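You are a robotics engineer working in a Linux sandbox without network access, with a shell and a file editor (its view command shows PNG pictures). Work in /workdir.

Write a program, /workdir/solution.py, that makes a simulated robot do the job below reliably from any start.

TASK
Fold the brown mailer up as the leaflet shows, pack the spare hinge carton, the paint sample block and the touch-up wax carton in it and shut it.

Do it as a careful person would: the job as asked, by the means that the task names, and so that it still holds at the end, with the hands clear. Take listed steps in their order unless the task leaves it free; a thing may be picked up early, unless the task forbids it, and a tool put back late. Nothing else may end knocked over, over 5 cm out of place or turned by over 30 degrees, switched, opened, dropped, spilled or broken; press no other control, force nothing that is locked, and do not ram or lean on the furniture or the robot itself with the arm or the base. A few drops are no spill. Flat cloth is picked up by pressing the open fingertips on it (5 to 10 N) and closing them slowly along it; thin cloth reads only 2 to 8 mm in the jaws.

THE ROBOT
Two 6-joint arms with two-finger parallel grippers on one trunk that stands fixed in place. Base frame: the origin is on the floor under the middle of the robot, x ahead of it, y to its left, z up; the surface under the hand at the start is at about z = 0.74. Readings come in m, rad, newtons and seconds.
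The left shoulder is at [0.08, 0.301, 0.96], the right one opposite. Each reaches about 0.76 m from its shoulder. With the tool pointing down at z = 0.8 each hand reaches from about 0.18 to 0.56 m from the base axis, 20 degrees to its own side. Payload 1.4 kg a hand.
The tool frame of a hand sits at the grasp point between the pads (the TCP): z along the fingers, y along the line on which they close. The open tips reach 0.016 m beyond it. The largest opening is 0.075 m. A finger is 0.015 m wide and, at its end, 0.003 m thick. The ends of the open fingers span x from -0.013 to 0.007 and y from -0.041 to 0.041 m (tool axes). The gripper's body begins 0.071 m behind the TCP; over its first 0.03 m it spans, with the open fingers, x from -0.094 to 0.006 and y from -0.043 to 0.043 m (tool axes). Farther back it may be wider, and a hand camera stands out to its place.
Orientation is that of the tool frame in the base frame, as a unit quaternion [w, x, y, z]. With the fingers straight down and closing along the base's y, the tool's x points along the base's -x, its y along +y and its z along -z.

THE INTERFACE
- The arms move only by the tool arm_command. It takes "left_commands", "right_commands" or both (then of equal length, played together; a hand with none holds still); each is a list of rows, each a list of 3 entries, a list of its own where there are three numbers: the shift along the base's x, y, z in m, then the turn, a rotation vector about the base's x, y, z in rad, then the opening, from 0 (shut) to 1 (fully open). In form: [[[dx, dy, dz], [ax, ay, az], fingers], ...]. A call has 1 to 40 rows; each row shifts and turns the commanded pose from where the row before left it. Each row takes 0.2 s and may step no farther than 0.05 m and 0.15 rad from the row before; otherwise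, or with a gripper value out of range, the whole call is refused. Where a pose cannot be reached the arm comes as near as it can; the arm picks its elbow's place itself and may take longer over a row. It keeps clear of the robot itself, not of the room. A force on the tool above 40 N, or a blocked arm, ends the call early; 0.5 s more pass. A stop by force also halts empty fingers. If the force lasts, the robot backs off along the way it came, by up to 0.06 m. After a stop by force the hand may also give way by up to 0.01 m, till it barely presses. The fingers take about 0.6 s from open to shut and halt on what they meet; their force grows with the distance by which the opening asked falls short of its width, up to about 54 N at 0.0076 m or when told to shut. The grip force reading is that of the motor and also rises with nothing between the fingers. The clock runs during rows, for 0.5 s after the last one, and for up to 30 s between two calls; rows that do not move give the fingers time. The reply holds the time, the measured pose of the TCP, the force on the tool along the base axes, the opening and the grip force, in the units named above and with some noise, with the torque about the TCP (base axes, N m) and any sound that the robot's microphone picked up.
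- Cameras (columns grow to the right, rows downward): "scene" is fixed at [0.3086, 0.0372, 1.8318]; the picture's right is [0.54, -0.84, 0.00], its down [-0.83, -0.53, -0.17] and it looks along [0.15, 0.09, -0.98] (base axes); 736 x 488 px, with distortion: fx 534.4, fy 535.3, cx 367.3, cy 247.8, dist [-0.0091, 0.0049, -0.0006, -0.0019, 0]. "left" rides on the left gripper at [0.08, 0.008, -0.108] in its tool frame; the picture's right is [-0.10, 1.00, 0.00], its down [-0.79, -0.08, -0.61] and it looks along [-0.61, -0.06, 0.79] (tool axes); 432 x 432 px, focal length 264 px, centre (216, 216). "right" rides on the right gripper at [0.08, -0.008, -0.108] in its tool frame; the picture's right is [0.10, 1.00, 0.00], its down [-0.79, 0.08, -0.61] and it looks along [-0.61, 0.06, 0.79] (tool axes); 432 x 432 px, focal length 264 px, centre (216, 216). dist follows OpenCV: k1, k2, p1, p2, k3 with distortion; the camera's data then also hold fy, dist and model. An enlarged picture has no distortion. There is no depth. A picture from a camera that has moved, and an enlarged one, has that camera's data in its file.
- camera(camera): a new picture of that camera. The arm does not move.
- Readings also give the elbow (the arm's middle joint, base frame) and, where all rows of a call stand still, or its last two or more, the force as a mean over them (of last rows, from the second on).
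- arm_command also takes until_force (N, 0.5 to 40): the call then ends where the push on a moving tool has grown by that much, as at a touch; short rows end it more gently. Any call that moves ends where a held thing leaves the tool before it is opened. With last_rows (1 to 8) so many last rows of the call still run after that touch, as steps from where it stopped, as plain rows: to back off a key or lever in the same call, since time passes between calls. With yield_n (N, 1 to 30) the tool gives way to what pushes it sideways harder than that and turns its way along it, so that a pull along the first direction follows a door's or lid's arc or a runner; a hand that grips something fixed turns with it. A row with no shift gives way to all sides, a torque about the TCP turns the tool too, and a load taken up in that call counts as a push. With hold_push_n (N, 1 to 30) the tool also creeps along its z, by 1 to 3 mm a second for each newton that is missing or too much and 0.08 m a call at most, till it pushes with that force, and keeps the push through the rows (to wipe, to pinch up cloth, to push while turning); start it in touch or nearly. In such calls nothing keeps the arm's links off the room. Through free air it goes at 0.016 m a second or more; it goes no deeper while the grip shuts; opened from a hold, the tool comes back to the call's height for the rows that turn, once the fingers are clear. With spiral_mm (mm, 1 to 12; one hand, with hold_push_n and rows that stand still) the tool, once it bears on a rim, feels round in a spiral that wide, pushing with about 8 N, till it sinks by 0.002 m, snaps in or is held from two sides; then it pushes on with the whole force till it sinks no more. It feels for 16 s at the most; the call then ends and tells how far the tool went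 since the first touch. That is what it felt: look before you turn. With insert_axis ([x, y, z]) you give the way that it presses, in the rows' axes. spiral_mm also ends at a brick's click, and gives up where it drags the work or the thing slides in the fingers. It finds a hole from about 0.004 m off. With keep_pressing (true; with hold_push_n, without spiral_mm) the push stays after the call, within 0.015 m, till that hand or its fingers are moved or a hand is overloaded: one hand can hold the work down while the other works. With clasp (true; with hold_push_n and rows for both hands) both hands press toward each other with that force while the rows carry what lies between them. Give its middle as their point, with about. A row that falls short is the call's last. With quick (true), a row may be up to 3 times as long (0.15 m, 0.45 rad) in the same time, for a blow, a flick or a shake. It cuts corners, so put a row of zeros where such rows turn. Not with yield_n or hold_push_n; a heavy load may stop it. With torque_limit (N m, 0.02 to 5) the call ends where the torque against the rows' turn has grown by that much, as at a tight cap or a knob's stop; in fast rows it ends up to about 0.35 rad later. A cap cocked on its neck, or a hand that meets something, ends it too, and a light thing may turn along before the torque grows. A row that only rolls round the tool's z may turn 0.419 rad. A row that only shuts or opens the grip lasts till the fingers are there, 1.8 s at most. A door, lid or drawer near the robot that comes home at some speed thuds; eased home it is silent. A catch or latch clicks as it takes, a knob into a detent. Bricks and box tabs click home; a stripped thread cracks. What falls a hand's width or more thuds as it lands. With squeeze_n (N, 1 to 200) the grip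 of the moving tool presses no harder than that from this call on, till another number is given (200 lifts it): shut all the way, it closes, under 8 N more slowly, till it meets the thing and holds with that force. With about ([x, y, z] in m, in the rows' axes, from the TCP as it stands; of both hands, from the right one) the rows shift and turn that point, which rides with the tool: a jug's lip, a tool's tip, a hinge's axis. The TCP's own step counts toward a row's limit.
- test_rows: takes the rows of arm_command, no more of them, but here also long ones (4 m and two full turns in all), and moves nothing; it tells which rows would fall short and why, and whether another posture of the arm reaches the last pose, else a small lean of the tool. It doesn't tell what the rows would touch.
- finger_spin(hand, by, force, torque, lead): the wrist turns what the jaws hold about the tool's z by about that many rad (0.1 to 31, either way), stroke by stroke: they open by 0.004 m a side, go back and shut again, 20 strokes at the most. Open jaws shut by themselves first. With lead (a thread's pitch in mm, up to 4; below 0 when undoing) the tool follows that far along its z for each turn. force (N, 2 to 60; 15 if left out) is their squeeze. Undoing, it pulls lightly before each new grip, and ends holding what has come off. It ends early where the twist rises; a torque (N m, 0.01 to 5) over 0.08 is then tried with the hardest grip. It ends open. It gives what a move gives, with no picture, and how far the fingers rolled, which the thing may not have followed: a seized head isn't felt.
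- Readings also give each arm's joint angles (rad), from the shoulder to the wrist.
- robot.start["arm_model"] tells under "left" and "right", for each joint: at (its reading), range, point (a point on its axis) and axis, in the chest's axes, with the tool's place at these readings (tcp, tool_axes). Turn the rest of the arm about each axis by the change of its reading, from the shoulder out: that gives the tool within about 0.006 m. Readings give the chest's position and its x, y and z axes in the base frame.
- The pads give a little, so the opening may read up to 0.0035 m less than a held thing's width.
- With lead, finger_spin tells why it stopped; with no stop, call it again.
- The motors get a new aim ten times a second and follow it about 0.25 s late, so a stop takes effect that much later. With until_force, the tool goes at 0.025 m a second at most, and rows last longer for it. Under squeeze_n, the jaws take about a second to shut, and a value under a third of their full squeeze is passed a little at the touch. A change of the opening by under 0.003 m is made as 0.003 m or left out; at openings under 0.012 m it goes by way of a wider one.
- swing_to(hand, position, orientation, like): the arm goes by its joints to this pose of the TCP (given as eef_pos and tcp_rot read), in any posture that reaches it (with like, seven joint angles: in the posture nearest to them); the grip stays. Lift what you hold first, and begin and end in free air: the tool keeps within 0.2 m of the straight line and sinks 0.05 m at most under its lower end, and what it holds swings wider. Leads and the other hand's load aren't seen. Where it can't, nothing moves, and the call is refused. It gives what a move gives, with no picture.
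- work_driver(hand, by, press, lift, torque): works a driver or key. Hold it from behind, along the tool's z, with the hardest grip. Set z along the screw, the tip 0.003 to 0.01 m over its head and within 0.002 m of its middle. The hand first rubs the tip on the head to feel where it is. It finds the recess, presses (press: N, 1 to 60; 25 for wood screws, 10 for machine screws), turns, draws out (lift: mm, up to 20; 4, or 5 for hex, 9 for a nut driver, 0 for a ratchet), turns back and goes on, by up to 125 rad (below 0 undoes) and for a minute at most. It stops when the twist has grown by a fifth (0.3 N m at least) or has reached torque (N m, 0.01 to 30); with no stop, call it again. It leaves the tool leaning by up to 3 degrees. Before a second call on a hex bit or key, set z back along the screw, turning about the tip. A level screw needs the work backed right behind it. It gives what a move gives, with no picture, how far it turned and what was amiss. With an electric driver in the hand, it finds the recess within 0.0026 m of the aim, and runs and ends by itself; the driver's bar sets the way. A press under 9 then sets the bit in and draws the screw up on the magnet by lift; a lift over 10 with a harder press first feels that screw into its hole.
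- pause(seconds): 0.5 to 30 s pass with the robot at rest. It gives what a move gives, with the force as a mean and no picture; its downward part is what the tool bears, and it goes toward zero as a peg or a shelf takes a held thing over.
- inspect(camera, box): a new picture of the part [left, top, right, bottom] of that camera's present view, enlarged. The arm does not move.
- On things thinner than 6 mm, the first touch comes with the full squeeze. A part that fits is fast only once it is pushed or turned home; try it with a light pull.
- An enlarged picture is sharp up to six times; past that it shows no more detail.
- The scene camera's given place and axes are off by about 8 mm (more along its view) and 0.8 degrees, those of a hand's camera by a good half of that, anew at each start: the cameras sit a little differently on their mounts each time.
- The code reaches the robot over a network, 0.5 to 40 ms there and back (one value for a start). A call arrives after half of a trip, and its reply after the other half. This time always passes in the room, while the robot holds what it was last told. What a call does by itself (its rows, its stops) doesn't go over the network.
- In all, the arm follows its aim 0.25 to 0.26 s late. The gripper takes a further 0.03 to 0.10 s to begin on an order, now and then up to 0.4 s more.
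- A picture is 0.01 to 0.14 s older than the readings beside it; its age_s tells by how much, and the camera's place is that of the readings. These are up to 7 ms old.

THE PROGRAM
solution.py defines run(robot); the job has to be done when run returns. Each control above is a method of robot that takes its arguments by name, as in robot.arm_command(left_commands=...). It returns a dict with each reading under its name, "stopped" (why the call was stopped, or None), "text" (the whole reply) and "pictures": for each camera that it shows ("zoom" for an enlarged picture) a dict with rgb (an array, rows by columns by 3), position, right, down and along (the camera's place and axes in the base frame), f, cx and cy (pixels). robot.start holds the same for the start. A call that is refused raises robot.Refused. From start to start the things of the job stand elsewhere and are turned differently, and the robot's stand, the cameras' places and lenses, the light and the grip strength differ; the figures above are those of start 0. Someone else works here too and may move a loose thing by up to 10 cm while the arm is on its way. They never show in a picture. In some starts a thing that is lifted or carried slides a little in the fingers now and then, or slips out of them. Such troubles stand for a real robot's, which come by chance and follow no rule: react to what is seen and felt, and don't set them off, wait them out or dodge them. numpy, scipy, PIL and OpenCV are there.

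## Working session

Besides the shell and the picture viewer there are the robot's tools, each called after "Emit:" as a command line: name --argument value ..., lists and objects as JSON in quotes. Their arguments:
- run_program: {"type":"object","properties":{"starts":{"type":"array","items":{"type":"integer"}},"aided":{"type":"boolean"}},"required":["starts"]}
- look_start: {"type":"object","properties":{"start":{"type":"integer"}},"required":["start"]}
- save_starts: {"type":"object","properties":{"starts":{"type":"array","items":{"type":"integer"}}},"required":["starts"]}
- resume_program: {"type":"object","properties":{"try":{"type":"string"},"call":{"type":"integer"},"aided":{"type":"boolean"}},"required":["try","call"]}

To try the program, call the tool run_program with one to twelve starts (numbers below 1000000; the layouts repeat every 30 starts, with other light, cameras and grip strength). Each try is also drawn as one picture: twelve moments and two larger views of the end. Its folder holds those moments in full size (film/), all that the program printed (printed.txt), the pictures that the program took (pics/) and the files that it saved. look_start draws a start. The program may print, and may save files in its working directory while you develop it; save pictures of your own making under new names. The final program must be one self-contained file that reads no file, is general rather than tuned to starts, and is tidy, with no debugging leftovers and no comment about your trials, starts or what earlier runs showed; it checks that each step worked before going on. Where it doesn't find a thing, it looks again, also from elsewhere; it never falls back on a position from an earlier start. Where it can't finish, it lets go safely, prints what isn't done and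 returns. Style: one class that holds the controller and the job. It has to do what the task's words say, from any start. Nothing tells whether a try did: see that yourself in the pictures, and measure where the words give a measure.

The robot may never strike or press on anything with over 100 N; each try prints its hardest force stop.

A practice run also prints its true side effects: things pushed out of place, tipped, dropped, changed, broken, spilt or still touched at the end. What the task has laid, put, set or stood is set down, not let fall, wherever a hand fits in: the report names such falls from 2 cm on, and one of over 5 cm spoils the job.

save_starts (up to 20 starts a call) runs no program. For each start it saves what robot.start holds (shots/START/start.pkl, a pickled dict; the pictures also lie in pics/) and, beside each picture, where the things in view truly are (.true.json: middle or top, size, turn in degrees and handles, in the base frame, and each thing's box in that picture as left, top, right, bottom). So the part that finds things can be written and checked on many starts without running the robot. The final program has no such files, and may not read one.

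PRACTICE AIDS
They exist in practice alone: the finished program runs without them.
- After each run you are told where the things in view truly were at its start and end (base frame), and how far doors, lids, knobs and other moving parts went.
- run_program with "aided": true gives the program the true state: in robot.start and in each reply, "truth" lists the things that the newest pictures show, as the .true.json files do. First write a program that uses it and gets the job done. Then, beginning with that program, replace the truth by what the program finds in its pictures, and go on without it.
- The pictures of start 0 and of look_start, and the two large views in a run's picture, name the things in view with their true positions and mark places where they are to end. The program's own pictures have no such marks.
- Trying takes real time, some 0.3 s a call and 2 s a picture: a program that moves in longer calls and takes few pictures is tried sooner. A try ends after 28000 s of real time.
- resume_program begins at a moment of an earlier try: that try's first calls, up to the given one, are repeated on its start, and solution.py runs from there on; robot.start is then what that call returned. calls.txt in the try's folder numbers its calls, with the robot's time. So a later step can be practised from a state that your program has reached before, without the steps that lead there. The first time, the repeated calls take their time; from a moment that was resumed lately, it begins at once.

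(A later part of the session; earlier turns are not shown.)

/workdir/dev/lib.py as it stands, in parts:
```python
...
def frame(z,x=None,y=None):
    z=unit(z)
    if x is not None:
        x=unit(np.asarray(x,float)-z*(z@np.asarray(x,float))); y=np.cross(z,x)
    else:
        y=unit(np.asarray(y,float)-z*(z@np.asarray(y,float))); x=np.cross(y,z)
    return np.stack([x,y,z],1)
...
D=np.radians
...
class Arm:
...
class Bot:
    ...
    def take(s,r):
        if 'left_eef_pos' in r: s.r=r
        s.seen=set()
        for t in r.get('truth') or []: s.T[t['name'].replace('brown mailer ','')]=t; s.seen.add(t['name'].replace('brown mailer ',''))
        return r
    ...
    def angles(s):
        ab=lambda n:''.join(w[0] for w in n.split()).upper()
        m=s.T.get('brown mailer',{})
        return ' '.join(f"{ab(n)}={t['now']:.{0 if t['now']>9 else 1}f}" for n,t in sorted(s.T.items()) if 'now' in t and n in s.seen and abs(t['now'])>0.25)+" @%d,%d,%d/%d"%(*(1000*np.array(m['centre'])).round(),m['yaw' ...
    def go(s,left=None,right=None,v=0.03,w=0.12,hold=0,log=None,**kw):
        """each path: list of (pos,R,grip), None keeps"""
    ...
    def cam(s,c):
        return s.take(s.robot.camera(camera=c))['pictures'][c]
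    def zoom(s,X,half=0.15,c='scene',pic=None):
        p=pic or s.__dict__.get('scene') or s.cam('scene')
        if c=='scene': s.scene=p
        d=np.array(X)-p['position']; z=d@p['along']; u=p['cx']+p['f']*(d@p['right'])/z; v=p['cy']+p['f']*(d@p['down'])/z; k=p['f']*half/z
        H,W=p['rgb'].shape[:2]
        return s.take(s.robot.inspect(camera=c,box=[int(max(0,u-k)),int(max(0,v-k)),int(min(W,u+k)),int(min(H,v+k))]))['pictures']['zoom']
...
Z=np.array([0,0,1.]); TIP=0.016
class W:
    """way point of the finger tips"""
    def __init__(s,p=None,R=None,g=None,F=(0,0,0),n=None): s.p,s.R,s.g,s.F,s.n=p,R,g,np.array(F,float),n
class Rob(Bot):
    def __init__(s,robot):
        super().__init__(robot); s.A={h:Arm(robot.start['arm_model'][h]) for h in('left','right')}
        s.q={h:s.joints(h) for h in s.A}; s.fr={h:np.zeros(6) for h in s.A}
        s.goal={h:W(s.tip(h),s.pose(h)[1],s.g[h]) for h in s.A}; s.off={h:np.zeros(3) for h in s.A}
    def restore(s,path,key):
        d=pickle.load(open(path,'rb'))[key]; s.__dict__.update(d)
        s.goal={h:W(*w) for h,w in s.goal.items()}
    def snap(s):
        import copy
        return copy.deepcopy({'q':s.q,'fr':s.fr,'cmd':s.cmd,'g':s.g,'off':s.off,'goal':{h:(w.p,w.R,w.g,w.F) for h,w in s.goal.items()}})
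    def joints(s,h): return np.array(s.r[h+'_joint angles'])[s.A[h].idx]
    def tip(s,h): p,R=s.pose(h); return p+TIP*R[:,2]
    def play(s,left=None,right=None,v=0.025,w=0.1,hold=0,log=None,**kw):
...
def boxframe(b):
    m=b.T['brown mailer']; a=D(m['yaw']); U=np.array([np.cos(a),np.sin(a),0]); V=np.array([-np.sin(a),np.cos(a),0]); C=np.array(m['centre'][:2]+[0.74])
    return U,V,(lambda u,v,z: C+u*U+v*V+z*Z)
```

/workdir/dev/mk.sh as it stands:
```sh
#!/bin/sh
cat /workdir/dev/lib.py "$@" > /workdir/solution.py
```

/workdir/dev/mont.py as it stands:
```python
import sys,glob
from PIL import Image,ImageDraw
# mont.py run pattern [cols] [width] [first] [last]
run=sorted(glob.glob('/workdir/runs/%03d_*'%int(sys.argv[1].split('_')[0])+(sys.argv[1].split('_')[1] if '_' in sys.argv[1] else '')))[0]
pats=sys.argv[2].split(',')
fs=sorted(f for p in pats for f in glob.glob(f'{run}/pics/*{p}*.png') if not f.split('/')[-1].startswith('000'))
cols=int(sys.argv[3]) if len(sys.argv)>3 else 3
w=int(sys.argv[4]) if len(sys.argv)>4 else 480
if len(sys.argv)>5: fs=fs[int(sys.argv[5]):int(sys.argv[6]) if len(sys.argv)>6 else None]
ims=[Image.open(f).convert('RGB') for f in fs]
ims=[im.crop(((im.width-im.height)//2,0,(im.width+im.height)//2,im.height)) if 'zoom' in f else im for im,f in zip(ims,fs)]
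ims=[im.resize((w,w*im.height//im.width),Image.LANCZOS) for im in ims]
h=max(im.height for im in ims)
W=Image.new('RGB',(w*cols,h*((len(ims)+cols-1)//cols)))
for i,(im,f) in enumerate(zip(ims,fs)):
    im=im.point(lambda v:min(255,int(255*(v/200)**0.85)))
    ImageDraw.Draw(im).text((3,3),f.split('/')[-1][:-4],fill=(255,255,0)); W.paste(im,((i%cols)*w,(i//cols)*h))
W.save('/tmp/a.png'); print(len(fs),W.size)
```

View /workdir/start0/pics/000_scene.png

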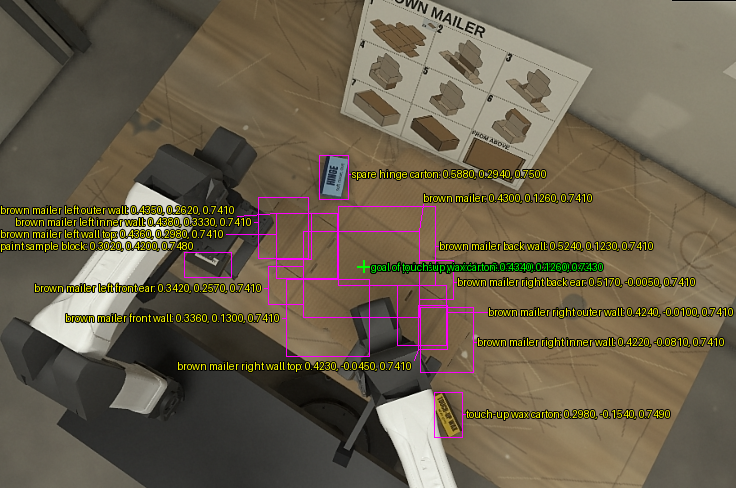

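```bash
cd /workdir; cat dev/e5.py; cat runs/017_start0/printed.txt; ls runs/017_start0 runs/017_start0/pics; ls pics
```

```text
def run(robot):
    b=Bot(robot); rng=np.random.default_rng(0); A={h:Arm(robot.start['arm_model'][h]) for h in('left','right')}
    log=[]
    def rec(tag):
        r=b.r; log.append((tag,{h:(A[h].ik(*b.cmd[h],np.array(r[h+'_joint angles'])[A[h].idx])[0],np.array(r[h+'_joint angles'])[A[h].idx],np.array(r.get(h+'_mean force',r[h+'_wrist_force'])),np.array(r[h+'_wrist_torque']),b.pose(h),b.cmd[h]) for h in A}))
    for RL,RR in ((DOWN,DOWN),(frame([0.4,-0.4,-1],x=[-1,0,0]),frame([0.6,0,-1],x=[-1,0,0]))):
        pl=np.array([0.42,0.25,0.756]); pr=np.array([0.42,-0.3,0.756])
        b.go(left=(pl+[0,0,0.05],RL,0),right=(pr+[0,0,0.05],RR,0),hold=3); rec('up')
        for d in ([0,0,0.01],[0,0,0],[0,0,-0.005],[0,0,-0.01],[0,0,-0.015],[0,0,-0.02],[0,0,-0.025],[0.01,0,-0.025],[0,0,-0.025],[-0.01,0,-0.025],[0,0,-0.025],[0,0.01,-0.025],[0,-0.01,-0.025],[0,0,-0.025],[0,0,-0.015],[0,0,-0.005],[0,0,0.005],[0,0,0.015]):
            b.go(left=(pl+d,RL,0),right=(pr+d,RR,0),hold=4,v=0.005); rec(d)
    pickle.dump((robot.start['arm_model'],log),open('press.pkl','wb'))
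pad15
dn r: e[-4 -2 -1] F[2 1 7]  @430,126,741/-92
in r: e[-4  5  1] F[-4 -5  3]  @430,126,741/-92
z-2 r: e[-4  6  3] F[-4 -5  3]  @430,126,741/-92
z0 r: e[-4  5  3] F[-3 -5 -1]  @430,126,741/-92
z2 r: e[-4  5  2] F[-3 -5 -1] ROW=0.6 @430,126,741/-92
z4 r: e[-4  5  0] F[-2 -5 -2] ROW=0.8 @430,126,741/-92
z7 r: e[-4  5 -2] F[ 0 -4 -2] ROW=1.0 @430,126,741/-92
z10 r: e[-4  6 -2] F[ 0 -3 -2] RIW=0.3 ROW=1.7 RWT=0.5 @430,126,741/-92
z15 r: e[-4  6 -3] F[-1 -3 -2] RIW=1.2 ROW=2.6 RWT=1.4 @430,126,741/-92
z24 r: e[-3  7 -4] F[-1 -4 -2] RIW=2.8 ROW=4.4 RWT=3.1 @430,126,741/-92
edge
dn r: e[-3 -1 -2] F[0 0 6] RIW=0.9 RWT=0.7 @430,126,741/-92
in r: e[-4 -2  1] F[-4 -8  4] RIW=0.9 RWT=0.7 @430,126,741/-92
z-2 r: e[-3 -2  3] F[-3 -7  4] RIW=0.9 RWT=0.7 @430,126,741/-92
z0 r: e[-3 -1  2] F[-2 -6 -1] RIW=0.9 RWT=0.8 @430,126,741/-92
z2 r: e[-3 -1  0] F[-2 -7 -1] RIW=0.9 RWT=0.8 @430,126,741/-92
z4 r: e[-3 -1 -1] F[-1 -6 -1] RIW=0.9 RWT=0.8 @430,126,741/-92
z7 r: e[-3 -1 -4] F[-1 -6 -2] RIW=0.9 ROW=0.3 RWT=0.9 @430,126,741/-92
z10 r: e[-3  0 -5] F[-1 -5 -2] RIW=1.1 ROW=0.7 RWT=1.1 @430,126,741/-92
z15 r: e[-3  0 -3] F[-1 -5 -2] RIW=2.6 ROW=1.9 RWT=2.7 @430,126,741/-92
z24 r: e[-3  1 -3] F[-1 -4 -2] RIW=4.4 ROW=3.8 RWT=4.7 @430,127,741/-92
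runs/017_start0:
calls.txt
film
film.png
pics
printed.txt
solution.py

runs/017_start0/pics:
000_left.json
000_left.png
000_right.json
000_right.png
000_scene.json
000_scene.png
008_zoom.json
008_zoom.png
012_zoom.json
012_zoom.png
016_zoom.json
016_zoom.png
021_zoom.json
021_zoom.png
028_zoom.json
028_zoom.png
032_zoom.json
032_zoom.png
036_zoom.json
036_zoom.png
041_zoom.json
041_zoom.png
```

```bash
cd /workdir; tail -32 runs/017_start0/solution.py; python3 dev/mont.py 17 zoom 4 400
```

```text
                cm[h].append(A.fk(qc)[:2]+(g,))
            if worst>0.002: print('IK',h,worst,s.q[h])
        r=s.go(**cm,v=0.049,w=0.149,hold=hold,**kw)
        if log is not None:
            print(log,*[f"{h[0]}: e{np.round(1000*(s.tip(h)-s.goal[h].p-s.off[h])).astype(int)} F{s.force(h).round().astype(int)}"+(f" w{r[h+'_gripper_width']*1000:.1f}" if s.g[h]<0.3 and r[h+'_gripper_width']>0.001 else '') for h in pts],s.angles() if s.T else '')
        return r

def run(robot):
    try: main(robot)
    except Halt: print('halted')

def boxframe(b):
    m=b.T['brown mailer']; a=D(m['yaw']); U=np.array([np.cos(a),np.sin(a),0]); V=np.array([-np.sin(a),np.cos(a),0]); C=np.array(m['centre'][:2]+[0.74])
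    return U,V,(lambda u,v,z: C+u*U+v*V+z*Z)
def main(robot):
    b=Rob(robot)
    U,V,P=boxframe(b)
    hz=lambda: b.take(robot.inspect(camera='right',box=[100,120,260,250]))
    RL=frame(-Z+0.3*U,x=-U)
    b.play(left=W(P(-0.05,0.0,0.04),RL,1),right=W(P(0.26,0,0.1)))
    b.play(left=[W(P(-0.05,0.0,0.003)),W(F=-14*Z,n=3)],v=0.01)
    for name,R,g,dy,f in (('pad15',frame(-Z-0.27*U,y=-U),1,-0.0375,5),('edge',frame(-Z,x=U),0,0,5)):
        U,V,P=boxframe(b); print(name)
        Q=lambda u,z: P(u,0,z)-dy*R[:,1]
        b.play(right=W(Q(0.25,0.04),R,g))
        b.play(right=[W(Q(0.25,0.0)),W(F=-3*Z,n=3)],v=0.01,hold=3,log='dn')
        z0=(b.tip('right')+dy*R[:,1])[2]-0.74
        b.play(right=[W(Q(0.238,z0),F=-2.5*Z-3*U,n=4),W(F=-f*U-2.5*Z,n=3)],v=0.005,hold=3,log='in'); hz()
        for z in (-0.002,0.0,0.002,0.004,0.007,0.010,0.015,0.024):
            b.play(right=W(Q(0.238,z0+z),F=-f*U),v=0.001,hold=3,log='z%d'%(z*1000))
            if z in(0.002,0.007,0.024): hz()
        b.play(right=W(Q(0.27,0.02)),v=0.01)
8 (1600, 800)
```

View /tmp/a.png

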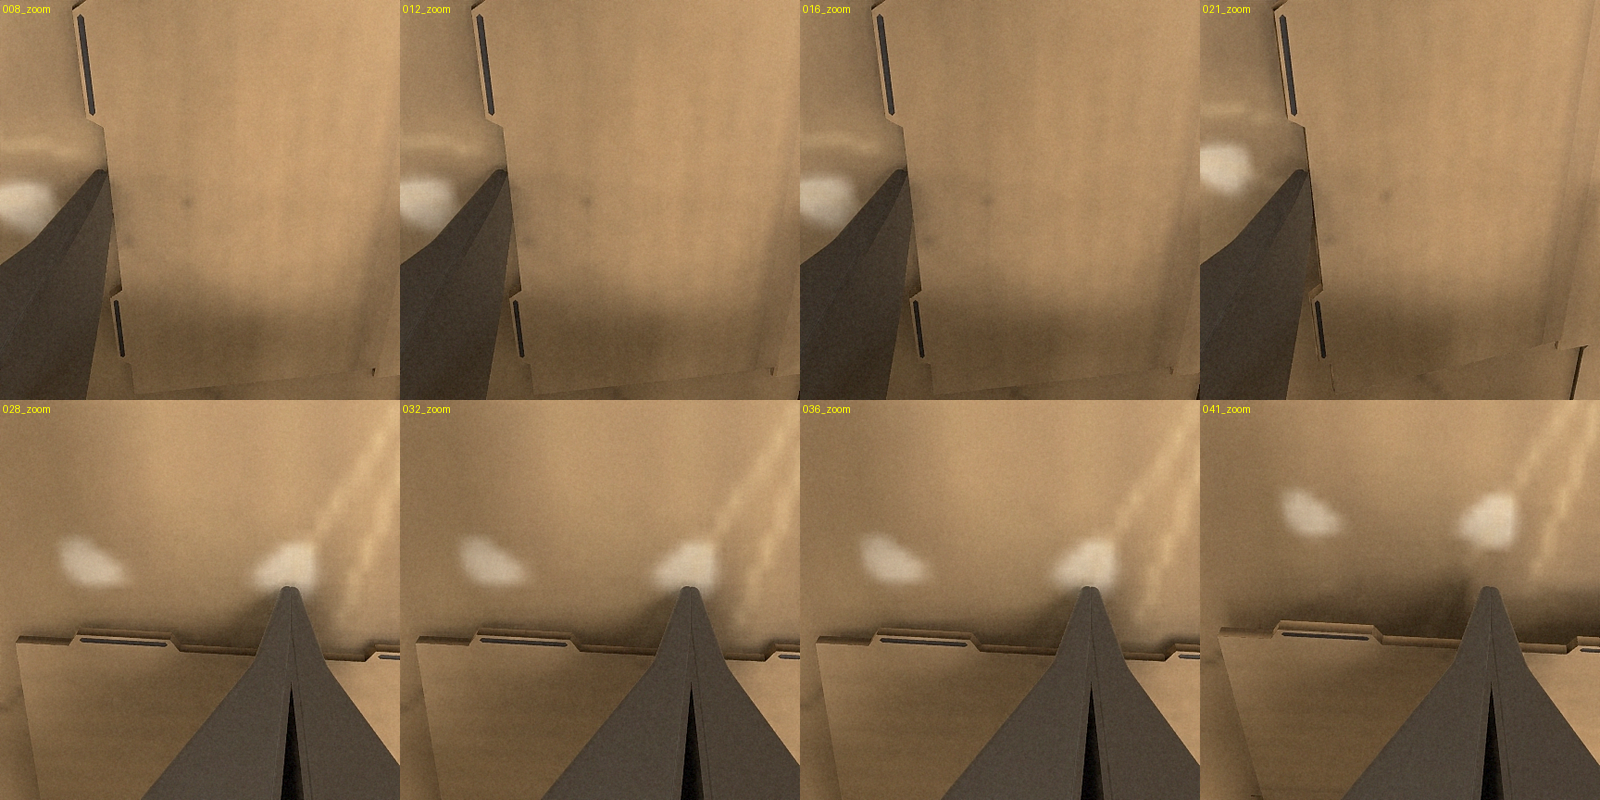

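```bash
cd /workdir; python3 - <<'E'
s=open('dev/lib.py').read()
s=s.replace('''    def restore(s,path,key):
        d=pickle.load(open(path,'rb'))[key]; s.__dict__.update(d)
        s.goal={h:W(*w) for h,w in s.goal.items()}
''','''        s.snaps={}; s.mem={}
    def restore(s,run):
        import glob
        ss=pickle.load(open(glob.glob('/workdir/runs/%03d_*/snaps.pkl'%run)[0],'rb'))
        t=s.robot.start['time']; key=max(k for k in ss if k<=t+0.02); print('resume at',t,key)
        s.snaps={k:v for k,v in ss.items() if k<=key}; T=s.T
        s.__dict__.update(ss[key]); s.T.update(T)
        s.goal={h:W(*w) for h,w in s.goal.items()}
''')
s=s.replace("""'off':s.off,'goal'""","""'off':s.off,'A':None,'T':s.T,'mem':s.mem,'goal'""").replace("'A':None,","")
s=s.replace('''        r=s.go(**cm,v=0.049,w=0.149,hold=hold,**kw)
''','''        r=s.go(**cm,v=0.049,w=0.149,hold=hold,**kw)
        s.snaps[r['time']]=s.snap(); pickle.dump(s.snaps,open('snaps.pkl','wb'))
        if log is not None: log='%s[%.1f]'%(log,r['time'])
''')
s=s.replace("""s.A={h:Arm(robot.start['arm_model'][h]) for h in('left','right')}""","""s.A={h:Arm(model(robot)[h]) for h in('left','right')}""")
s=s.replace("class W:","""def model(robot):
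    if 'arm_model' in robot.start: return robot.start['arm_model']
    return pickle.load(open('/workdir/shots/0/start.pkl','rb'))['arm_model']
class W:""")
open('dev/lib.py','w').write(s)
E
cat > dev/e7.py <<'E'
def main(robot):
    b=Rob(robot)
    U,V,P=boxframe(b)
    RL=frame(-Z+0.5*U,x=-U)
    b.play(left=W(P(-0.06,0.0,0.04),RL,1),right=W(P(0.26,0,0.1)))
    b.play(left=[W(P(-0.06,0.0,0.003)),W(F=-14*Z,n=3)],v=0.01)
    Rr=lambda a: frame(-Z*np.cos(D(a))-U*np.sin(D(a)),y=-U); f=7
    def Q(u,z,a,F=(0,0,0),n=None): return W(P(u,0,z)+0.0375*Rr(a)[:,1],Rr(a),1,F=F,n=n)
    b.play(right=Q(0.25,0.04,15))
    b.play(right=[Q(0.25,0.0,15),W(F=-3*Z,n=3)],v=0.01,hold=3,log='dn')
    z0=(b.tip('right')-0.0375*Rr(15)[:,1])[2]-0.74
    b.play(right=[Q(0.238,z0,15,F=-2.5*Z-3*U,n=4),W(F=-f*U-2.5*Z,n=3)],v=0.005,hold=3,log='in')
    b.play(right=[Q(0.238,z0-0.002,15,F=-f*U,n=3),Q(0.238,z0+0.012,15,F=-f*U)],v=0.001,hold=3,log='z12')
    for u,z,a,k in ((0.236,0.025,20,6),(0.232,0.04,30,4),(0.22,0.055,45,2),(0.2,0.055,50,0),(0.18,0.045,50,0),(0.16,0.04,45,0),(0.135,0.045,30,0),(0.108,0.045,20,0)):
        b.play(right=Q(u,z,a,F=-k*U),v=0.003,w=0.04,hold=3,log='u%d'%(u*1000))
        if u in (0.236,0.2,0.108): b.zoom(P(0.1,0,0),0.2)
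    b.play(right=Q(0.2,0.03,45),v=0.02,hold=3,log=' off')
    b.take(robot.pause(seconds=5)); print('   ',b.angles())
    b.zoom(P(0.1,0,0),0.2)
E
sh dev/mk.sh dev/e7.py
```

```text
(no output)
```

Emit:
run_program --starts '[0]' --aided true

```text
start 0: the program ran to its end; ended at 47 s after 21 calls; force stops 0; side effects: spares is still touched; picture: runs/020_start0/film.png
truly, at the start (base frame, m): brown mailer middle [0.43, 0.126, 0.741], turned -92.0 degrees; spare hinge carton middle [0.588, 0.294, 0.75], turned 22.0 degrees; brown mailer inside top [0.434, 0.126, 0.743], turned -92.0 degrees; paint sample block middle [0.302, 0.42, 0.748], turned -84.0 degrees; touch-up wax carton middle [0.298, -0.154, 0.749], turned -122.0 degrees; brown mailer right front ear middle [0.332, 0.002, 0.741], turned to -0.0 degrees (shut 90.0, open 0.0); brown mailer front wall middle [0.336, 0.13, 0.741], turned to 0.0 degrees (shut 90.0, open 0.0); brown mailer right outer wall middle [0.424, -0.01, 0.741], turned to 0.0 degrees (shut 90.0, open 0.0); brown mailer right wall top middle [0.423, -0.045, 0.741], turned to 0.0 degrees (shut 90.0, open 0.0); brown mailer right inner wall middle [0.422, -0.081, 0.741], turned to 0.0 degrees (shut 90.0, open 0.0); brown mailer left front ear middle [0.342, 0.257, 0.741], turned to -0.0 degrees (shut 90.0, open 0.0); brown mailer left wall top middle [0.436, 0.298, 0.741], turned to 0.0 degrees (shut 90.0, open 0.0); brown mailer left inner wall middle [0.438, 0.333, 0.741], turned to 0.0 degrees (shut 90.0, open 0.0); brown mailer left outer wall middle [0.435, 0.262, 0.741], turned to 0.0 degrees (shut 90.0, open 0.0); brown mailer right back ear middle [0.517, -0.005, 0.741], turned to 0.0 degrees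 (shut 90.0, open 0.0); brown mailer back wall middle [0.524, 0.123, 0.741], turned to -0.0 degrees (shut 90.0, open 0.0)
truly, at the end (base frame, m): brown mailer middle [0.43, 0.126, 0.741], turned -92.0 degrees; spare hinge carton middle [0.588, 0.294, 0.75], turned 22.0 degrees; brown mailer inside top [0.434, 0.126, 0.743], turned -92.0 degrees; paint sample block middle [0.302, 0.42, 0.748], turned -84.0 degrees; touch-up wax carton middle [0.298, -0.154, 0.749], turned -122.0 degrees; brown mailer right wall top middle [0.423, -0.046, 0.742], turned to -0.1 degrees (shut 90.0, open 0.0); brown mailer right inner wall middle [0.422, -0.081, 0.742], turned to 0.0 degrees (shut 90.0, open 0.0); brown mailer left outer wall middle [0.435, 0.262, 0.742], turned to 0.0 degrees (shut 90.0, open 0.0); brown mailer right outer wall middle [0.425, -0.01, 0.742], turned to 0.0 degrees (shut 90.0, open 0.0); brown mailer left wall top middle [0.437, 0.298, 0.742], turned to -0.0 degrees (shut 90.0, open 0.0); brown mailer left front ear middle [0.342, 0.257, 0.742], turned to 0.0 degrees (shut 90.0, open 0.0); brown mailer left back ear middle [0.528, 0.25, 0.742], turned to 0.0 degrees (shut 90.0, open 0.0); brown mailer front wall middle [0.336, 0.13, 0.742], turned to -0.0 degrees (shut 90.0, open 0.0); brown mailer right front ear middle [0.332, 0.003, 0.742], turned to -0.0 degrees (shut 90.0, open 0.0); brown mailer back wall middle [0.524, 0.122, 0.741], turned to 0.0 degrees (shut 90.0, open 0.0); brown mailer right back ear middle [0.518, -0.005, 0.742], turned to 0.0 degrees (shut 90.0, open 0.0)
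truly, parts that move: brown mailer right front ear turns from 90 (shut) to 0 (open) degrees: -0 at the start, -0 to -0 on the way, -0 at the end; brown mailer front wall turns from 90 (shut) to 0 (open) degrees: 0 at the start, 0 to 0 on the way, -0 at the end; brown mailer right outer wall turns from 90 (shut) to 0 (open) degrees: 0 at the start, 0 to 4.5 on the way, 0 at the end; brown mailer right wall top turns from 90 (shut) to 0 (open) degrees: 0 at the start, -0.1 to 4.7 on the way, -0.1 at the end; brown mailer right inner wall turns from 90 (shut) to 0 (open) degrees: 0 at the start, 0 to 4.4 on the way, 0 at the end; brown mailer left front ear turns from 90 (shut) to 0 (open) degrees: -0 at the start, -0 to -0 on the way, 0 at the end; brown mailer left wall top turns from 90 (shut) to 0 (open) degrees: 0 at the start, 0 to 0 on the way, -0 at the end; brown mailer left inner wall turns from 90 (shut) to 0 (open) degrees: 0 at the start, 0 to 0 on the way, -0 at the end
dn[9.6] r: e[-4 -2 -1] F[0 0 7]  @430,126,741/-92
in[12.2] r: e[-5  6  1] F[-5 -7  3]  @430,126,741/-92
z12[16.7] r: e[-4  6 -4] F[-1 -5 -2] RIW=0.3 ROW=1.6 RWT=0.5 @430,126,741/-92
u236[19.1] r: e[-4  5 -2] F[ 4 -2 -1] RIW=4.4 ROW=4.5 RWT=4.7 @430,126,741/-92
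u232[21.7] r: e[ 1 13  4] F[ 4  0 -1]  @430,126,741/-92
u220[24.4] r: e[-3  5  0] F[ 4  1 -1]  @430,126,741/-92
u200[26.8] r: e[-2 -1  0] F[ 1 -1  2]  @430,126,741/-92
u180[29.6] r: e[-2  0  0] F[-4 -1  1]  @430,126,741/-92
u160[32.3] r: e[-1  1  1] F[-4 -1  1]  @430,126,741/-92
u135[35.7] r: e[-2  1  1] F[-5 -2  1]  @430,126,741/-92
u108[39.0] r: e[-2  1  1] F[-5 -4  0]  @430,126,741/-92
 off[41.4] r: e[-2 -2 -4] F[ 4  1 -1]  @430,126,741/-92
     @430,126,741/-92
```

```bash
cd /workdir; cat > dev/e8.py <<'E'
def main(robot):
    b=Rob(robot)
    U,V,P=boxframe(b)
    RL=frame(-Z+0.2*U,x=-V); RR=frame(-Z-0.2*U,x=-V)
    RL=frame(-Z+0.2*U,x=-U); RR=frame(-Z-0.2*U,x=U)
    b.play(left=W(P(-0.13,0.0,0.04),RL,1),right=W(P(0.13,0,0.04),RR,1))
    b.play(left=[W(P(-0.13,0.0,0.003)),W(F=-6*Z,n=3)],right=[W(P(0.13,0.0,0.003)),W(F=-6*Z,n=3)],v=0.01,hold=2,log='dn')
    for k in (0.03,0.06,0.10):
        b.play(left=W(P(-0.13+k*0.4,-k,0.003),F=-6*Z-2*V),right=W(P(0.13+k*0.4,-k,0.003),F=-6*Z-2*V),v=0.005,hold=2,log='drag')
    b.play(left=W(P(-0.09,-0.1,0.05)),right=W(P(0.17,-0.1,0.05)),log='up')
    U,V,P=boxframe(b)
    b.zoom(P(0,0,0),0.25)
    RL=frame(-Z+0.6*U,x=-U)
    Rr=lambda a: frame(-Z*np.cos(D(a))+V*np.sin(D(a)),y=V)
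    def Q(v,z,a,F=(0,0,0),n=None,u=0.05): return W(P(u,v,z)+0.0375*Rr(a)[:,1],Rr(a),1,F=F,n=n)
    b.play(left=W(P(-0.06,0.0,0.04),RL,1),right=W(P(0.15,-0.1,0.08)))
    b.play(left=[W(P(-0.06,0.0,0.003)),W(F=-14*Z,n=3)],v=0.01)
    b.play(right=Q(-0.15,0.04,25),log='pre')
    b.play(right=Q(-0.145,-0.02,25),v=0.01,log='dn')
    b.play(right=Q(-0.115,-0.02,25),v=0.005,hold=2,log='in')
    b.cam('right');b.cam('left')
    for v,z,a in ((-0.113,-0.01,25),(-0.11,0.0,25),(-0.105,0.01,25),(-0.095,0.02,25),(-0.085,0.03,20),(-0.075,0.035,15),(-0.065,0.035,10)):
        b.play(right=Q(v,z,a),v=0.003,w=0.04,hold=2,log='v%d'%(v*1000))
    b.cam('right');b.cam('left')
    b.play(right=Q(-0.12,0.03,25),v=0.02,hold=3,log=' off')
    b.take(robot.pause(seconds=5)); print('   ',b.angles())
    b.zoom(P(0,0,0),0.2)
E
sh dev/mk.sh dev/e8.py
```

```text
(no output)
```

Emit:
run_program --starts '[0]' --aided true

```text
start 0: the program ran to its end; ended at 24 s after 11 calls; force stops 0; side effects: spares is still touched; picture: runs/021_start0/film.png
truly, at the start (base frame, m): brown mailer middle [0.43, 0.126, 0.741], turned -92.0 degrees; spare hinge carton middle [0.588, 0.294, 0.75], turned 22.0 degrees; brown mailer inside top [0.434, 0.126, 0.743], turned -92.0 degrees; paint sample block middle [0.302, 0.42, 0.748], turned -84.0 degrees; touch-up wax carton middle [0.298, -0.154, 0.749], turned -122.0 degrees; brown mailer right front ear middle [0.332, 0.002, 0.741], turned to -0.0 degrees (shut 90.0, open 0.0); brown mailer front wall middle [0.336, 0.13, 0.741], turned to 0.0 degrees (shut 90.0, open 0.0); brown mailer right outer wall middle [0.424, -0.01, 0.741], turned to 0.0 degrees (shut 90.0, open 0.0); brown mailer right wall top middle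 [0.423, -0.045, 0.741], turned to 0.0 degrees (shut 90.0, open 0.0); brown mailer right inner wall middle [0.422, -0.081, 0.741], turned to 0.0 degrees (shut 90.0, open 0.0); brown mailer left front ear middle [0.342, 0.257, 0.741], turned to -0.0 degrees (shut 90.0, open 0.0); brown mailer left wall top middle [0.436, 0.298, 0.741], turned to 0.0 degrees (shut 90.0, open 0.0); brown mailer left inner wall middle [0.438, 0.333, 0.741], turned to 0.0 degrees (shut 90.0, open 0.0); brown mailer left outer wall middle [0.435, 0.262, 0.741], turned to 0.0 degrees (shut 90.0, open 0.0); brown mailer right back ear middle [0.517, -0.005, 0.741], turned to 0.0 degrees (shut 90.0, open 0.0); brown mailer back wall middle [0.524, 0.123, 0.741], turned to -0.0 degrees (shut 90.0, open 0.0)
truly, at the end (base frame, m): brown mailer middle [0.353, 0.102, 0.741], turned -93.0 degrees; spare hinge carton middle [0.588, 0.294, 0.75], turned 22.0 degrees; brown mailer inside top [0.357, 0.102, 0.743], turned -93.0 degrees; paint sample block middle [0.302, 0.42, 0.748], turned -84.0 degrees; touch-up wax carton middle [0.286, -0.176, 0.749], turned -113.0 degrees; brown mailer left outer wall middle [0.36, 0.238, 0.742], turned to 0.0 degrees (shut 90.0, open 0.0); brown mailer right front ear middle [0.254, -0.021, 0.742], turned to 0.0 degrees (shut 90.0, open 0.0); brown mailer left wall top middle [0.362, 0.274, 0.742], turned to 0.1 degrees (shut 90.0, open 0.0); brown mailer left front ear middle [0.267, 0.234, 0.742], turned to 0.0 degrees (shut 90.0, open 0.0); brown mailer left back ear middle [0.452, 0.225, 0.742], turned to 0.0 degrees (shut 90.0, open 0.0); brown mailer front wall middle [0.26, 0.107, 0.742], turned to 0.0 degrees (shut 90.0, open 0.0); brown mailer back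 wall middle [0.447, 0.097, 0.741], turned to 0.0 degrees (shut 90.0, open 0.0); brown mailer left inner wall middle [0.364, 0.309, 0.742], turned to 0.0 degrees (shut 90.0, open 0.0); brown mailer right outer wall middle [0.346, -0.034, 0.741], turned to -0.0 degrees (shut 90.0, open 0.0); brown mailer right wall top middle [0.345, -0.07, 0.742], turned to 0.1 degrees (shut 90.0, open 0.0); brown mailer right inner wall middle [0.343, -0.105, 0.742], turned to 0.1 degrees (shut 90.0, open 0.0)
truly, parts that move: brown mailer right front ear turns from 90 (shut) to 0 (open) degrees: -0 at the start, -0 to -0 on the way, 0 at the end; brown mailer front wall turns from 90 (shut) to 0 (open) degrees: 0 at the start, 0 to 0 on the way, 0 at the end; brown mailer right outer wall turns from 90 (shut) to 0 (open) degrees: 0 at the start, 0 to 0 on the way, -0 at the end; brown mailer right wall top turns from 90 (shut) to 0 (open) degrees: 0 at the start, 0 to 0.1 on the way, 0.1 at the end; brown mailer right inner wall turns from 90 (shut) to 0 (open) degrees: 0 at the start, 0 to 0.1 on the way, 0.1 at the end; brown mailer left front ear turns from 90 (shut) to 0 (open) degrees: -0 at the start, -0 to -0 on the way, 0 at the end; brown mailer left wall top turns from 90 (shut) to 0 (open) degrees: 0 at the start, 0 to 0.1 on the way, 0.1 at the end; brown mailer left inner wall turns from 90 (shut) to 0 (open) degrees: 0 at the start, 0 to 0 on the way, 0 at the end
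dn[6.3] l: e[-4 -1  4] F[-2  1 11] r: e[-3 -2  0] F[-1 -1  9]  @430,126,741/-92
drag[8.7] l: e[13  3  4] F[5 1 7] r: e[7 7 3] F[6 3 6]  @418,122,741/-93
drag[11.0] l: e[15  3  4] F[5 1 7] r: e[6 6 3] F[6 3 6]  @392,113,741/-94
drag[13.8] l: e[14  4  5] F[5 1 7] r: e[4 8 3] F[5 3 5]  @355,103,741/-93
up[14.7] l: e[6 0 4] F[1 1 0] r: e[3 4 2] F[0 0 0]  @353,102,742/-93
IK right 0.1614207994051454 [1.2514 0.4006 2.127  0.4903 1.99   2.0595]
NOTE {'right hand out of reach, approached as far as the arm can': "row 24 (row 24: the arm would meet the robot's body; short by 0.004 m and 0.105 rad)"}
STOP None
halted
```

```bash
cd /workdir; cut -c1-120 runs/021_start0/calls.txt; ls runs/021_start0
```

```text
1 4.0 s arm_command
2 6.3 s arm_command
3 8.7 s arm_command
4 11.0 s arm_command
5 13.8 s arm_command
6 14.7 s arm_command
7 14.7 s camera
8 14.8 s inspect
9 16.2 s arm_command
10 18.2 s arm_command
11 23.6 s arm_command
calls.txt
film
film.png
pics
printed.txt
snaps.pkl
solution.py
```

View /workdir/runs/021_start0/film.png

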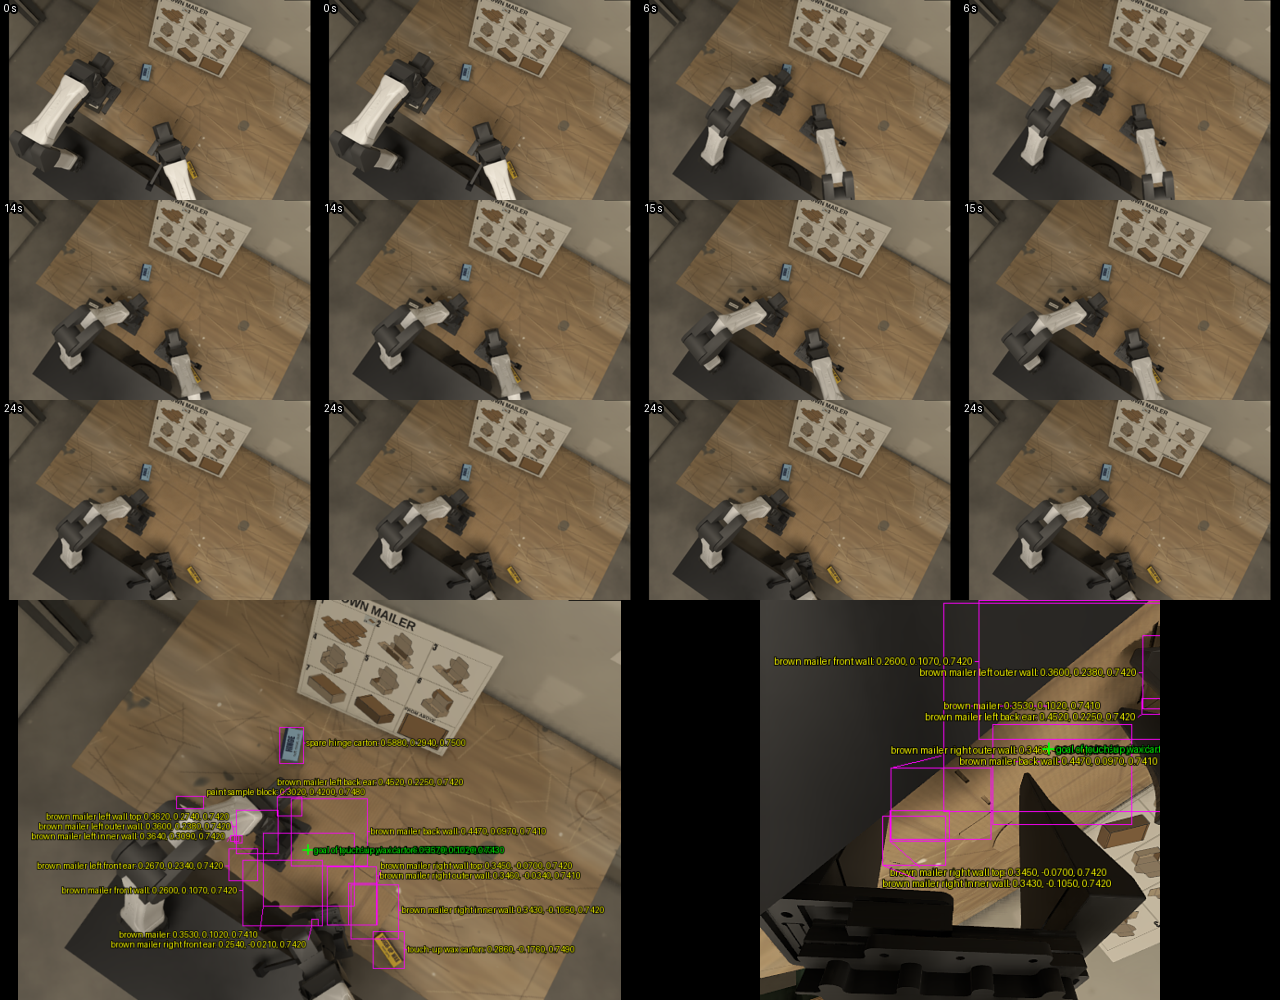

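```bash
cd /workdir; cat > dev/e8.py <<'E'
def main(robot):
    b=Rob(robot); b.restore(21)
    U,V,P=boxframe(b)
    b.play(left=W(b.goal['left'].p-0.025*V,F=-6*Z-2*V),right=W(b.goal['right'].p-0.025*V,F=-6*Z-2*V),v=0.005,hold=2,log='drag')
    b.play(left=W(b.tip('left')+0.05*Z),right=W(b.tip('right')+0.05*Z),log='up')
    U,V,P=boxframe(b)
    RL=frame(-Z+0.6*U,x=-U)
    Rr=lambda a: frame(-Z*np.cos(D(a))+V*np.sin(D(a))-0.2*U,y=-V)
    def Q(v,z,a,F=(0,0,0),n=None,u=0.06): return W(P(u,v,z)-0.0375*Rr(a)[:,1],Rr(a),1,F=F,n=n)
    b.play(left=W(P(-0.06,0.0,0.04),RL,1),right=W(P(0.15,-0.05,0.08)))
    b.play(left=[W(P(-0.06,0.0,0.003)),W(F=-14*Z,n=3)],v=0.01)
    b.play(right=Q(-0.14,0.04,20),log='pre')
    b.play(right=Q(-0.138,-0.018,20),v=0.01,log='dn')
    b.play(right=Q(-0.115,-0.018,20),v=0.005,hold=2,log='in')
    b.cam('right');b.cam('left')
    for v,z,a in ((-0.113,-0.01,20),(-0.11,0.0,20),(-0.105,0.01,20),(-0.095,0.02,20),(-0.085,0.03,20),(-0.075,0.035,15),(-0.065,0.035,10)):
        b.play(right=Q(v,z,a),v=0.003,w=0.04,hold=2,log='v%d'%(v*1000))
    b.cam('right');b.cam('left')
    b.play(right=Q(-0.12,0.03,20),v=0.02,hold=3,log=' off')
    b.take(robot.pause(seconds=5)); print('   ',b.angles())
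    b.zoom(P(0,0,0),0.2)
E
sh dev/mk.sh dev/e8.py
```

```text
(no output)
```

Emit:
resume_program --try "021_start0" --call 5 --aided true

```text
start 0: the program ran to its end; ended at 22 s after 5 calls; force stops 0; side effects: spares is still touched; picture: runs/022_start0/film.png
truly, at the start (base frame, m): brown mailer middle [0.43, 0.126, 0.741], turned -92.0 degrees; spare hinge carton middle [0.588, 0.294, 0.75], turned 22.0 degrees; brown mailer inside top [0.434, 0.126, 0.743], turned -92.0 degrees; paint sample block middle [0.302, 0.42, 0.748], turned -84.0 degrees; touch-up wax carton middle [0.298, -0.154, 0.749], turned -122.0 degrees; brown mailer right front ear middle [0.332, 0.002, 0.741], turned to -0.0 degrees (shut 90.0, open 0.0); brown mailer front wall middle [0.336, 0.13, 0.741], turned to 0.0 degrees (shut 90.0, open 0.0); brown mailer right outer wall middle [0.424, -0.01, 0.741], turned to 0.0 degrees (shut 90.0, open 0.0); brown mailer right wall top middle [0.423, -0.045, 0.741], turned to 0.0 degrees (shut 90.0, open 0.0); brown mailer right inner wall middle [0.422, -0.081, 0.741], turned to 0.0 degrees (shut 90.0, open 0.0); brown mailer left front ear middle [0.342, 0.257, 0.741], turned to -0.0 degrees (shut 90.0, open 0.0); brown mailer left wall top middle [0.436, 0.298, 0.741], turned to 0.0 degrees (shut 90.0, open 0.0); brown mailer left inner wall middle [0.438, 0.333, 0.741], turned to 0.0 degrees (shut 90.0, open 0.0); brown mailer left outer wall middle [0.435, 0.262, 0.741], turned to 0.0 degrees (shut 90.0, open 0.0); brown mailer right back ear middle [0.517, -0.005, 0.741], turned to 0.0 degrees (shut 90.0, open 0.0); brown mailer back wall middle [0.524, 0.123, 0.741], turned to -0.0 degrees (shut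 90.0, open 0.0)
truly, at the end (base frame, m): brown mailer middle [0.331, 0.1, 0.741], turned -92.0 degrees; spare hinge carton middle [0.588, 0.294, 0.75], turned 22.0 degrees; brown mailer inside top [0.335, 0.1, 0.743], turned -92.0 degrees; paint sample block middle [0.302, 0.42, 0.748], turned -84.0 degrees; touch-up wax carton middle [0.283, -0.182, 0.749], turned -108.0 degrees; brown mailer left outer wall middle [0.336, 0.236, 0.742], turned to 0.0 degrees (shut 90.0, open 0.0); brown mailer right front ear middle [0.233, -0.023, 0.742], turned to 0.0 degrees (shut 90.0, open 0.0); brown mailer left wall top middle [0.338, 0.272, 0.742], turned to 0.1 degrees (shut 90.0, open 0.0); brown mailer left front ear middle [0.243, 0.232, 0.742], turned to 0.0 degrees (shut 90.0, open 0.0); brown mailer left back ear middle [0.429, 0.224, 0.742], turned to 0.0 degrees (shut 90.0, open 0.0); brown mailer front wall middle [0.237, 0.104, 0.742], turned to 0.0 degrees (shut 90.0, open 0.0); brown mailer right outer wall middle [0.325, -0.035, 0.742], turned to -0.0 degrees (shut 90.0, open 0.0); brown mailer back wall middle [0.425, 0.097, 0.741], turned to 0.0 degrees (shut 90.0, open 0.0); brown mailer left inner wall middle [0.339, 0.307, 0.742], turned to 0.0 degrees (shut 90.0, open 0.0); brown mailer right wall top middle [0.324, -0.071, 0.742], turned to 0.1 degrees (shut 90.0, open 0.0); brown mailer right inner wall middle [0.322, -0.107, 0.742], turned to 0.1 degrees (shut 90.0, open 0.0)
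truly, parts that move: brown mailer right front ear turns from 90 (shut) to 0 (open) degrees: -0 at the start, -0 to -0 on the way, 0 at the end; brown mailer front wall turns from 90 (shut) to 0 (open) degrees: 0 at the start, 0 to 0 on the way, 0 at the end; brown mailer right outer wall turns from 90 (shut) to 0 (open) degrees: 0 at the start, 0 to 0 on the way, -0 at the end; brown mailer right wall top turns from 90 (shut) to 0 (open) degrees: 0 at the start, 0 to 0.1 on the way, 0.1 at the end; brown mailer right inner wall turns from 90 (shut) to 0 (open) degrees: 0 at the start, 0 to 0.1 on the way, 0.1 at the end; brown mailer left front ear turns from 90 (shut) to 0 (open) degrees: -0 at the start, -0 to -0 on the way, 0 at the end; brown mailer left wall top turns from 90 (shut) to 0 (open) degrees: 0 at the start, 0 to 0.1 on the way, 0.1 at the end; brown mailer left inner wall turns from 90 (shut) to 0 (open) degrees: 0 at the start, 0 to 0 on the way, 0 at the end
resume at 13.8 13.8
drag[15.7] l: e[15  0  5] F[5 1 7] r: e[5 4 3] F[5 2 6]  @335,100,742/-93
up[16.9] l: e[8 1 2] F[ 0  0 -1] r: e[5 4 1] F[ 0  0 -2]  @331,100,742/-92
NOTE {'right hand out of reach, approached as far as the arm can': "row 4 (row 4: the arm would meet the robot's body; short by 0.014 m and 0.035 rad)"}
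STOP None
halted
```

```bash
cd /workdir; cat > dev/e7.py <<'E'
def main(robot):
    b=Rob(robot); b.restore(20)
    U,V,P=boxframe(b)
    Rr=lambda a: frame(-Z*np.cos(D(a))-U*np.sin(D(a)),y=-U); N=9
    def Q(u,z,a,F=(0,0,0),n=None): return W(P(u,0,z)+0.0375*Rr(a)[:,1],Rr(a),1,F=F,n=n)
    z0=(b.tip('right')-0.0375*Rr(15)[:,1])[2]-0.74
    b.play(right=[Q(0.238,z0,15,F=-2.5*Z-3*U,n=4),W(F=-N*U-2.5*Z,n=4)],v=0.005,hold=2,log='in')
    def arc(al):
        c,s=np.cos(D(al)),np.sin(D(al))
        return Q(0.172+0.066*c,z0+0.066*s,15,F=-N*(c*U+s*Z)+min(1.5,al/10)*(c*Z-s*U))
    b.play(right=[Q(0.238,z0-0.002,15,F=-N*U,n=3),arc(8)],v=0.001,hold=2,log='a8')
    for al in (16,25,35,45,55,65,75):
        b.play(right=arc(al),v=0.002,hold=2,log='a%d'%al)
        if al in (25,55): b.cam('right')
    b.play(right=W(b.tip('right')+0.03*Z+0.03*U),v=0.02,hold=3,log=' off')
    b.take(robot.pause(seconds=5)); print('   ',b.angles())
    b.zoom(P(0.1,0,0),0.2)
E
sh dev/mk.sh dev/e7.py; cat runs/020_start0/calls.txt | head -6
```

```text
1 4.0 s arm_command
2 5.9 s arm_command
3 7.1 s arm_command
4 9.6 s arm_command
5 12.2 s arm_command
6 16.7 s arm_command
```

Emit:
resume_program --try "020_start0" --call 4 --aided true

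```text
start 0: the program ran to its end; ended at 38 s after 15 calls; force stops 0; side effects: spares is still touched; picture: runs/023_start0/film.png
truly, at the start (base frame, m): brown mailer middle [0.43, 0.126, 0.741], turned -92.0 degrees; spare hinge carton middle [0.588, 0.294, 0.75], turned 22.0 degrees; brown mailer inside top [0.434, 0.126, 0.743], turned -92.0 degrees; paint sample block middle [0.302, 0.42, 0.748], turned -84.0 degrees; touch-up wax carton middle [0.298, -0.154, 0.749], turned -122.0 degrees; brown mailer right front ear middle [0.332, 0.002, 0.741], turned to -0.0 degrees (shut 90.0, open 0.0); brown mailer front wall middle [0.336, 0.13, 0.741], turned to 0.0 degrees (shut 90.0, open 0.0); brown mailer right outer wall middle [0.424, -0.01, 0.741], turned to 0.0 degrees (shut 90.0, open 0.0); brown mailer right wall top middle [0.423, -0.045, 0.741], turned to 0.0 degrees (shut 90.0, open 0.0); brown mailer right inner wall middle [0.422, -0.081, 0.741], turned to 0.0 degrees (shut 90.0, open 0.0); brown mailer left front ear middle [0.342, 0.257, 0.741], turned to -0.0 degrees (shut 90.0, open 0.0); brown mailer left wall top middle [0.436, 0.298, 0.741], turned to 0.0 degrees (shut 90.0, open 0.0); brown mailer left inner wall middle [0.438, 0.333, 0.741], turned to 0.0 degrees (shut 90.0, open 0.0); brown mailer left outer wall middle [0.435, 0.262, 0.741], turned to 0.0 degrees (shut 90.0, open 0.0); brown mailer right back ear middle [0.517, -0.005, 0.741], turned to 0.0 degrees (shut 90.0, open 0.0); brown mailer back wall middle [0.524, 0.123, 0.741], turned to -0.0 degrees (shut 90.0, open 0.0)
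truly, at the end (base frame, m): brown mailer middle [0.43, 0.127, 0.741], turned -92.0 degrees; spare hinge carton middle [0.588, 0.294, 0.75], turned 22.0 degrees; brown mailer inside top [0.434, 0.126, 0.743], turned -92.0 degrees; paint sample block middle [0.302, 0.42, 0.748], turned -84.0 degrees; touch-up wax carton middle [0.298, -0.154, 0.749], turned -122.0 degrees; brown mailer left outer wall middle [0.435, 0.262, 0.741], turned to 0.0 degrees (shut 90.0, open 0.0); brown mailer right inner wall middle [0.421, -0.08, 0.749], turned to 3.8 degrees (shut 90.0, open 0.0); brown mailer left wall top middle [0.437, 0.298, 0.742], turned to -0.0 degrees (shut 90.0, open 0.0); brown mailer right wall top middle [0.423, -0.045, 0.742], turned to 7.1 degrees (shut 90.0, open 0.0); brown mailer left front ear middle [0.342, 0.258, 0.741], turned to 0.0 degrees (shut 90.0, open 0.0); brown mailer left back ear middle [0.528, 0.25, 0.741], turned to 0.0 degrees (shut 90.0, open 0.0); brown mailer front wall middle [0.336, 0.13, 0.742], turned to -0.0 degrees (shut 90.0, open 0.0); brown mailer right outer wall middle [0.424, -0.009, 0.742], turned to 0.0 degrees (shut 90.0, open 0.0); brown mailer back wall middle [0.524, 0.123, 0.741], turned to 0.0 degrees (shut 90.0, open 0.0); brown mailer left inner wall middle [0.438, 0.334, 0.742], turned to -0.0 degrees (shut 90.0, open 0.0); brown mailer right front ear middle [0.332, 0.003, 0.742], turned to -0.0 degrees (shut 90.0, open 0.0)
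truly, parts that move: brown mailer right front ear turns from 90 (shut) to 0 (open) degrees: -0 at the start, -0 to -0 on the way, -0 at the end; brown mailer front wall turns from 90 (shut) to 0 (open) degrees: 0 at the start, 0 to 0 on the way, -0 at the end; brown mailer right outer wall turns from 90 (shut) to 0 (open) degrees: 0 at the start, 0 to 1.7 on the way, 0 at the end; brown mailer right wall top turns from 90 (shut) to 0 (open) degrees: 0 at the start, 0 to 23 on the way, 7.1 at the end; brown mailer right inner wall turns from 90 (shut) to 0 (open) degrees: 0 at the start, 0 to 17.6 on the way, 3.8 at the end; brown mailer left front ear turns from 90 (shut) to 0 (open) degrees: -0 at the start, -0 to -0 on the way, 0 at the end; brown mailer left wall top turns from 90 (shut) to 0 (open) degrees: 0 at the start, 0 to 0 on the way, -0 at the end; brown mailer left inner wall turns from 90 (shut) to 0 (open) degrees: 0 at the start, 0 to 0 on the way, -0 at the end
resume at 9.6 9.6
in[12.2] r: e[-5  7  2] F[-3 -8  4]  @430,126,741/-92
a8[16.1] r: e[-5  6 -4] F[ 1 -7 -2] ROW=0.9 @430,126,741/-92
a16[18.1] r: e[-4  5 -7] F[-1 -7 -2] RIW=1.7 ROW=1.7 RWT=1.9 @430,126,741/-92
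a25[20.2] r: e[ -5   2 -10] F[-1 -8 -2] RIW=4.6 ROW=1.7 RWT=4.7 @430,126,741/-92
a35[22.4] r: e[ -5  -1 -13] F[-1 -8 -1] RIW=8.2 ROW=1.7 RWT=8.4 @430,126,741/-92
a45[24.6] r: e[ -6  -6 -15] F[-1 -8  0] RIW=11 ROW=1.7 RWT=12 @430,126,741/-92
a55[26.7] r: e[ -6  -9 -14] F[-4 -8  1] RIW=16 ROW=1.2 RWT=19 @430,127,741/-92
a65[28.9] r: e[ -7 -17 -19] F[-4 -9  2] RIW=17 RWT=22 @430,127,741/-92
a75[31.0] r: e[ -7 -26 -23] F[-5 -9  3] RIW=18 RWT=23 @430,127,741/-92
 off[32.8] r: e[ 0 -4 -2] F[4 2 0] RIW=3.8 RWT=7.1 @430,127,741/-92
    RIW=3.8 RWT=7.1 @430,127,741/-92
```

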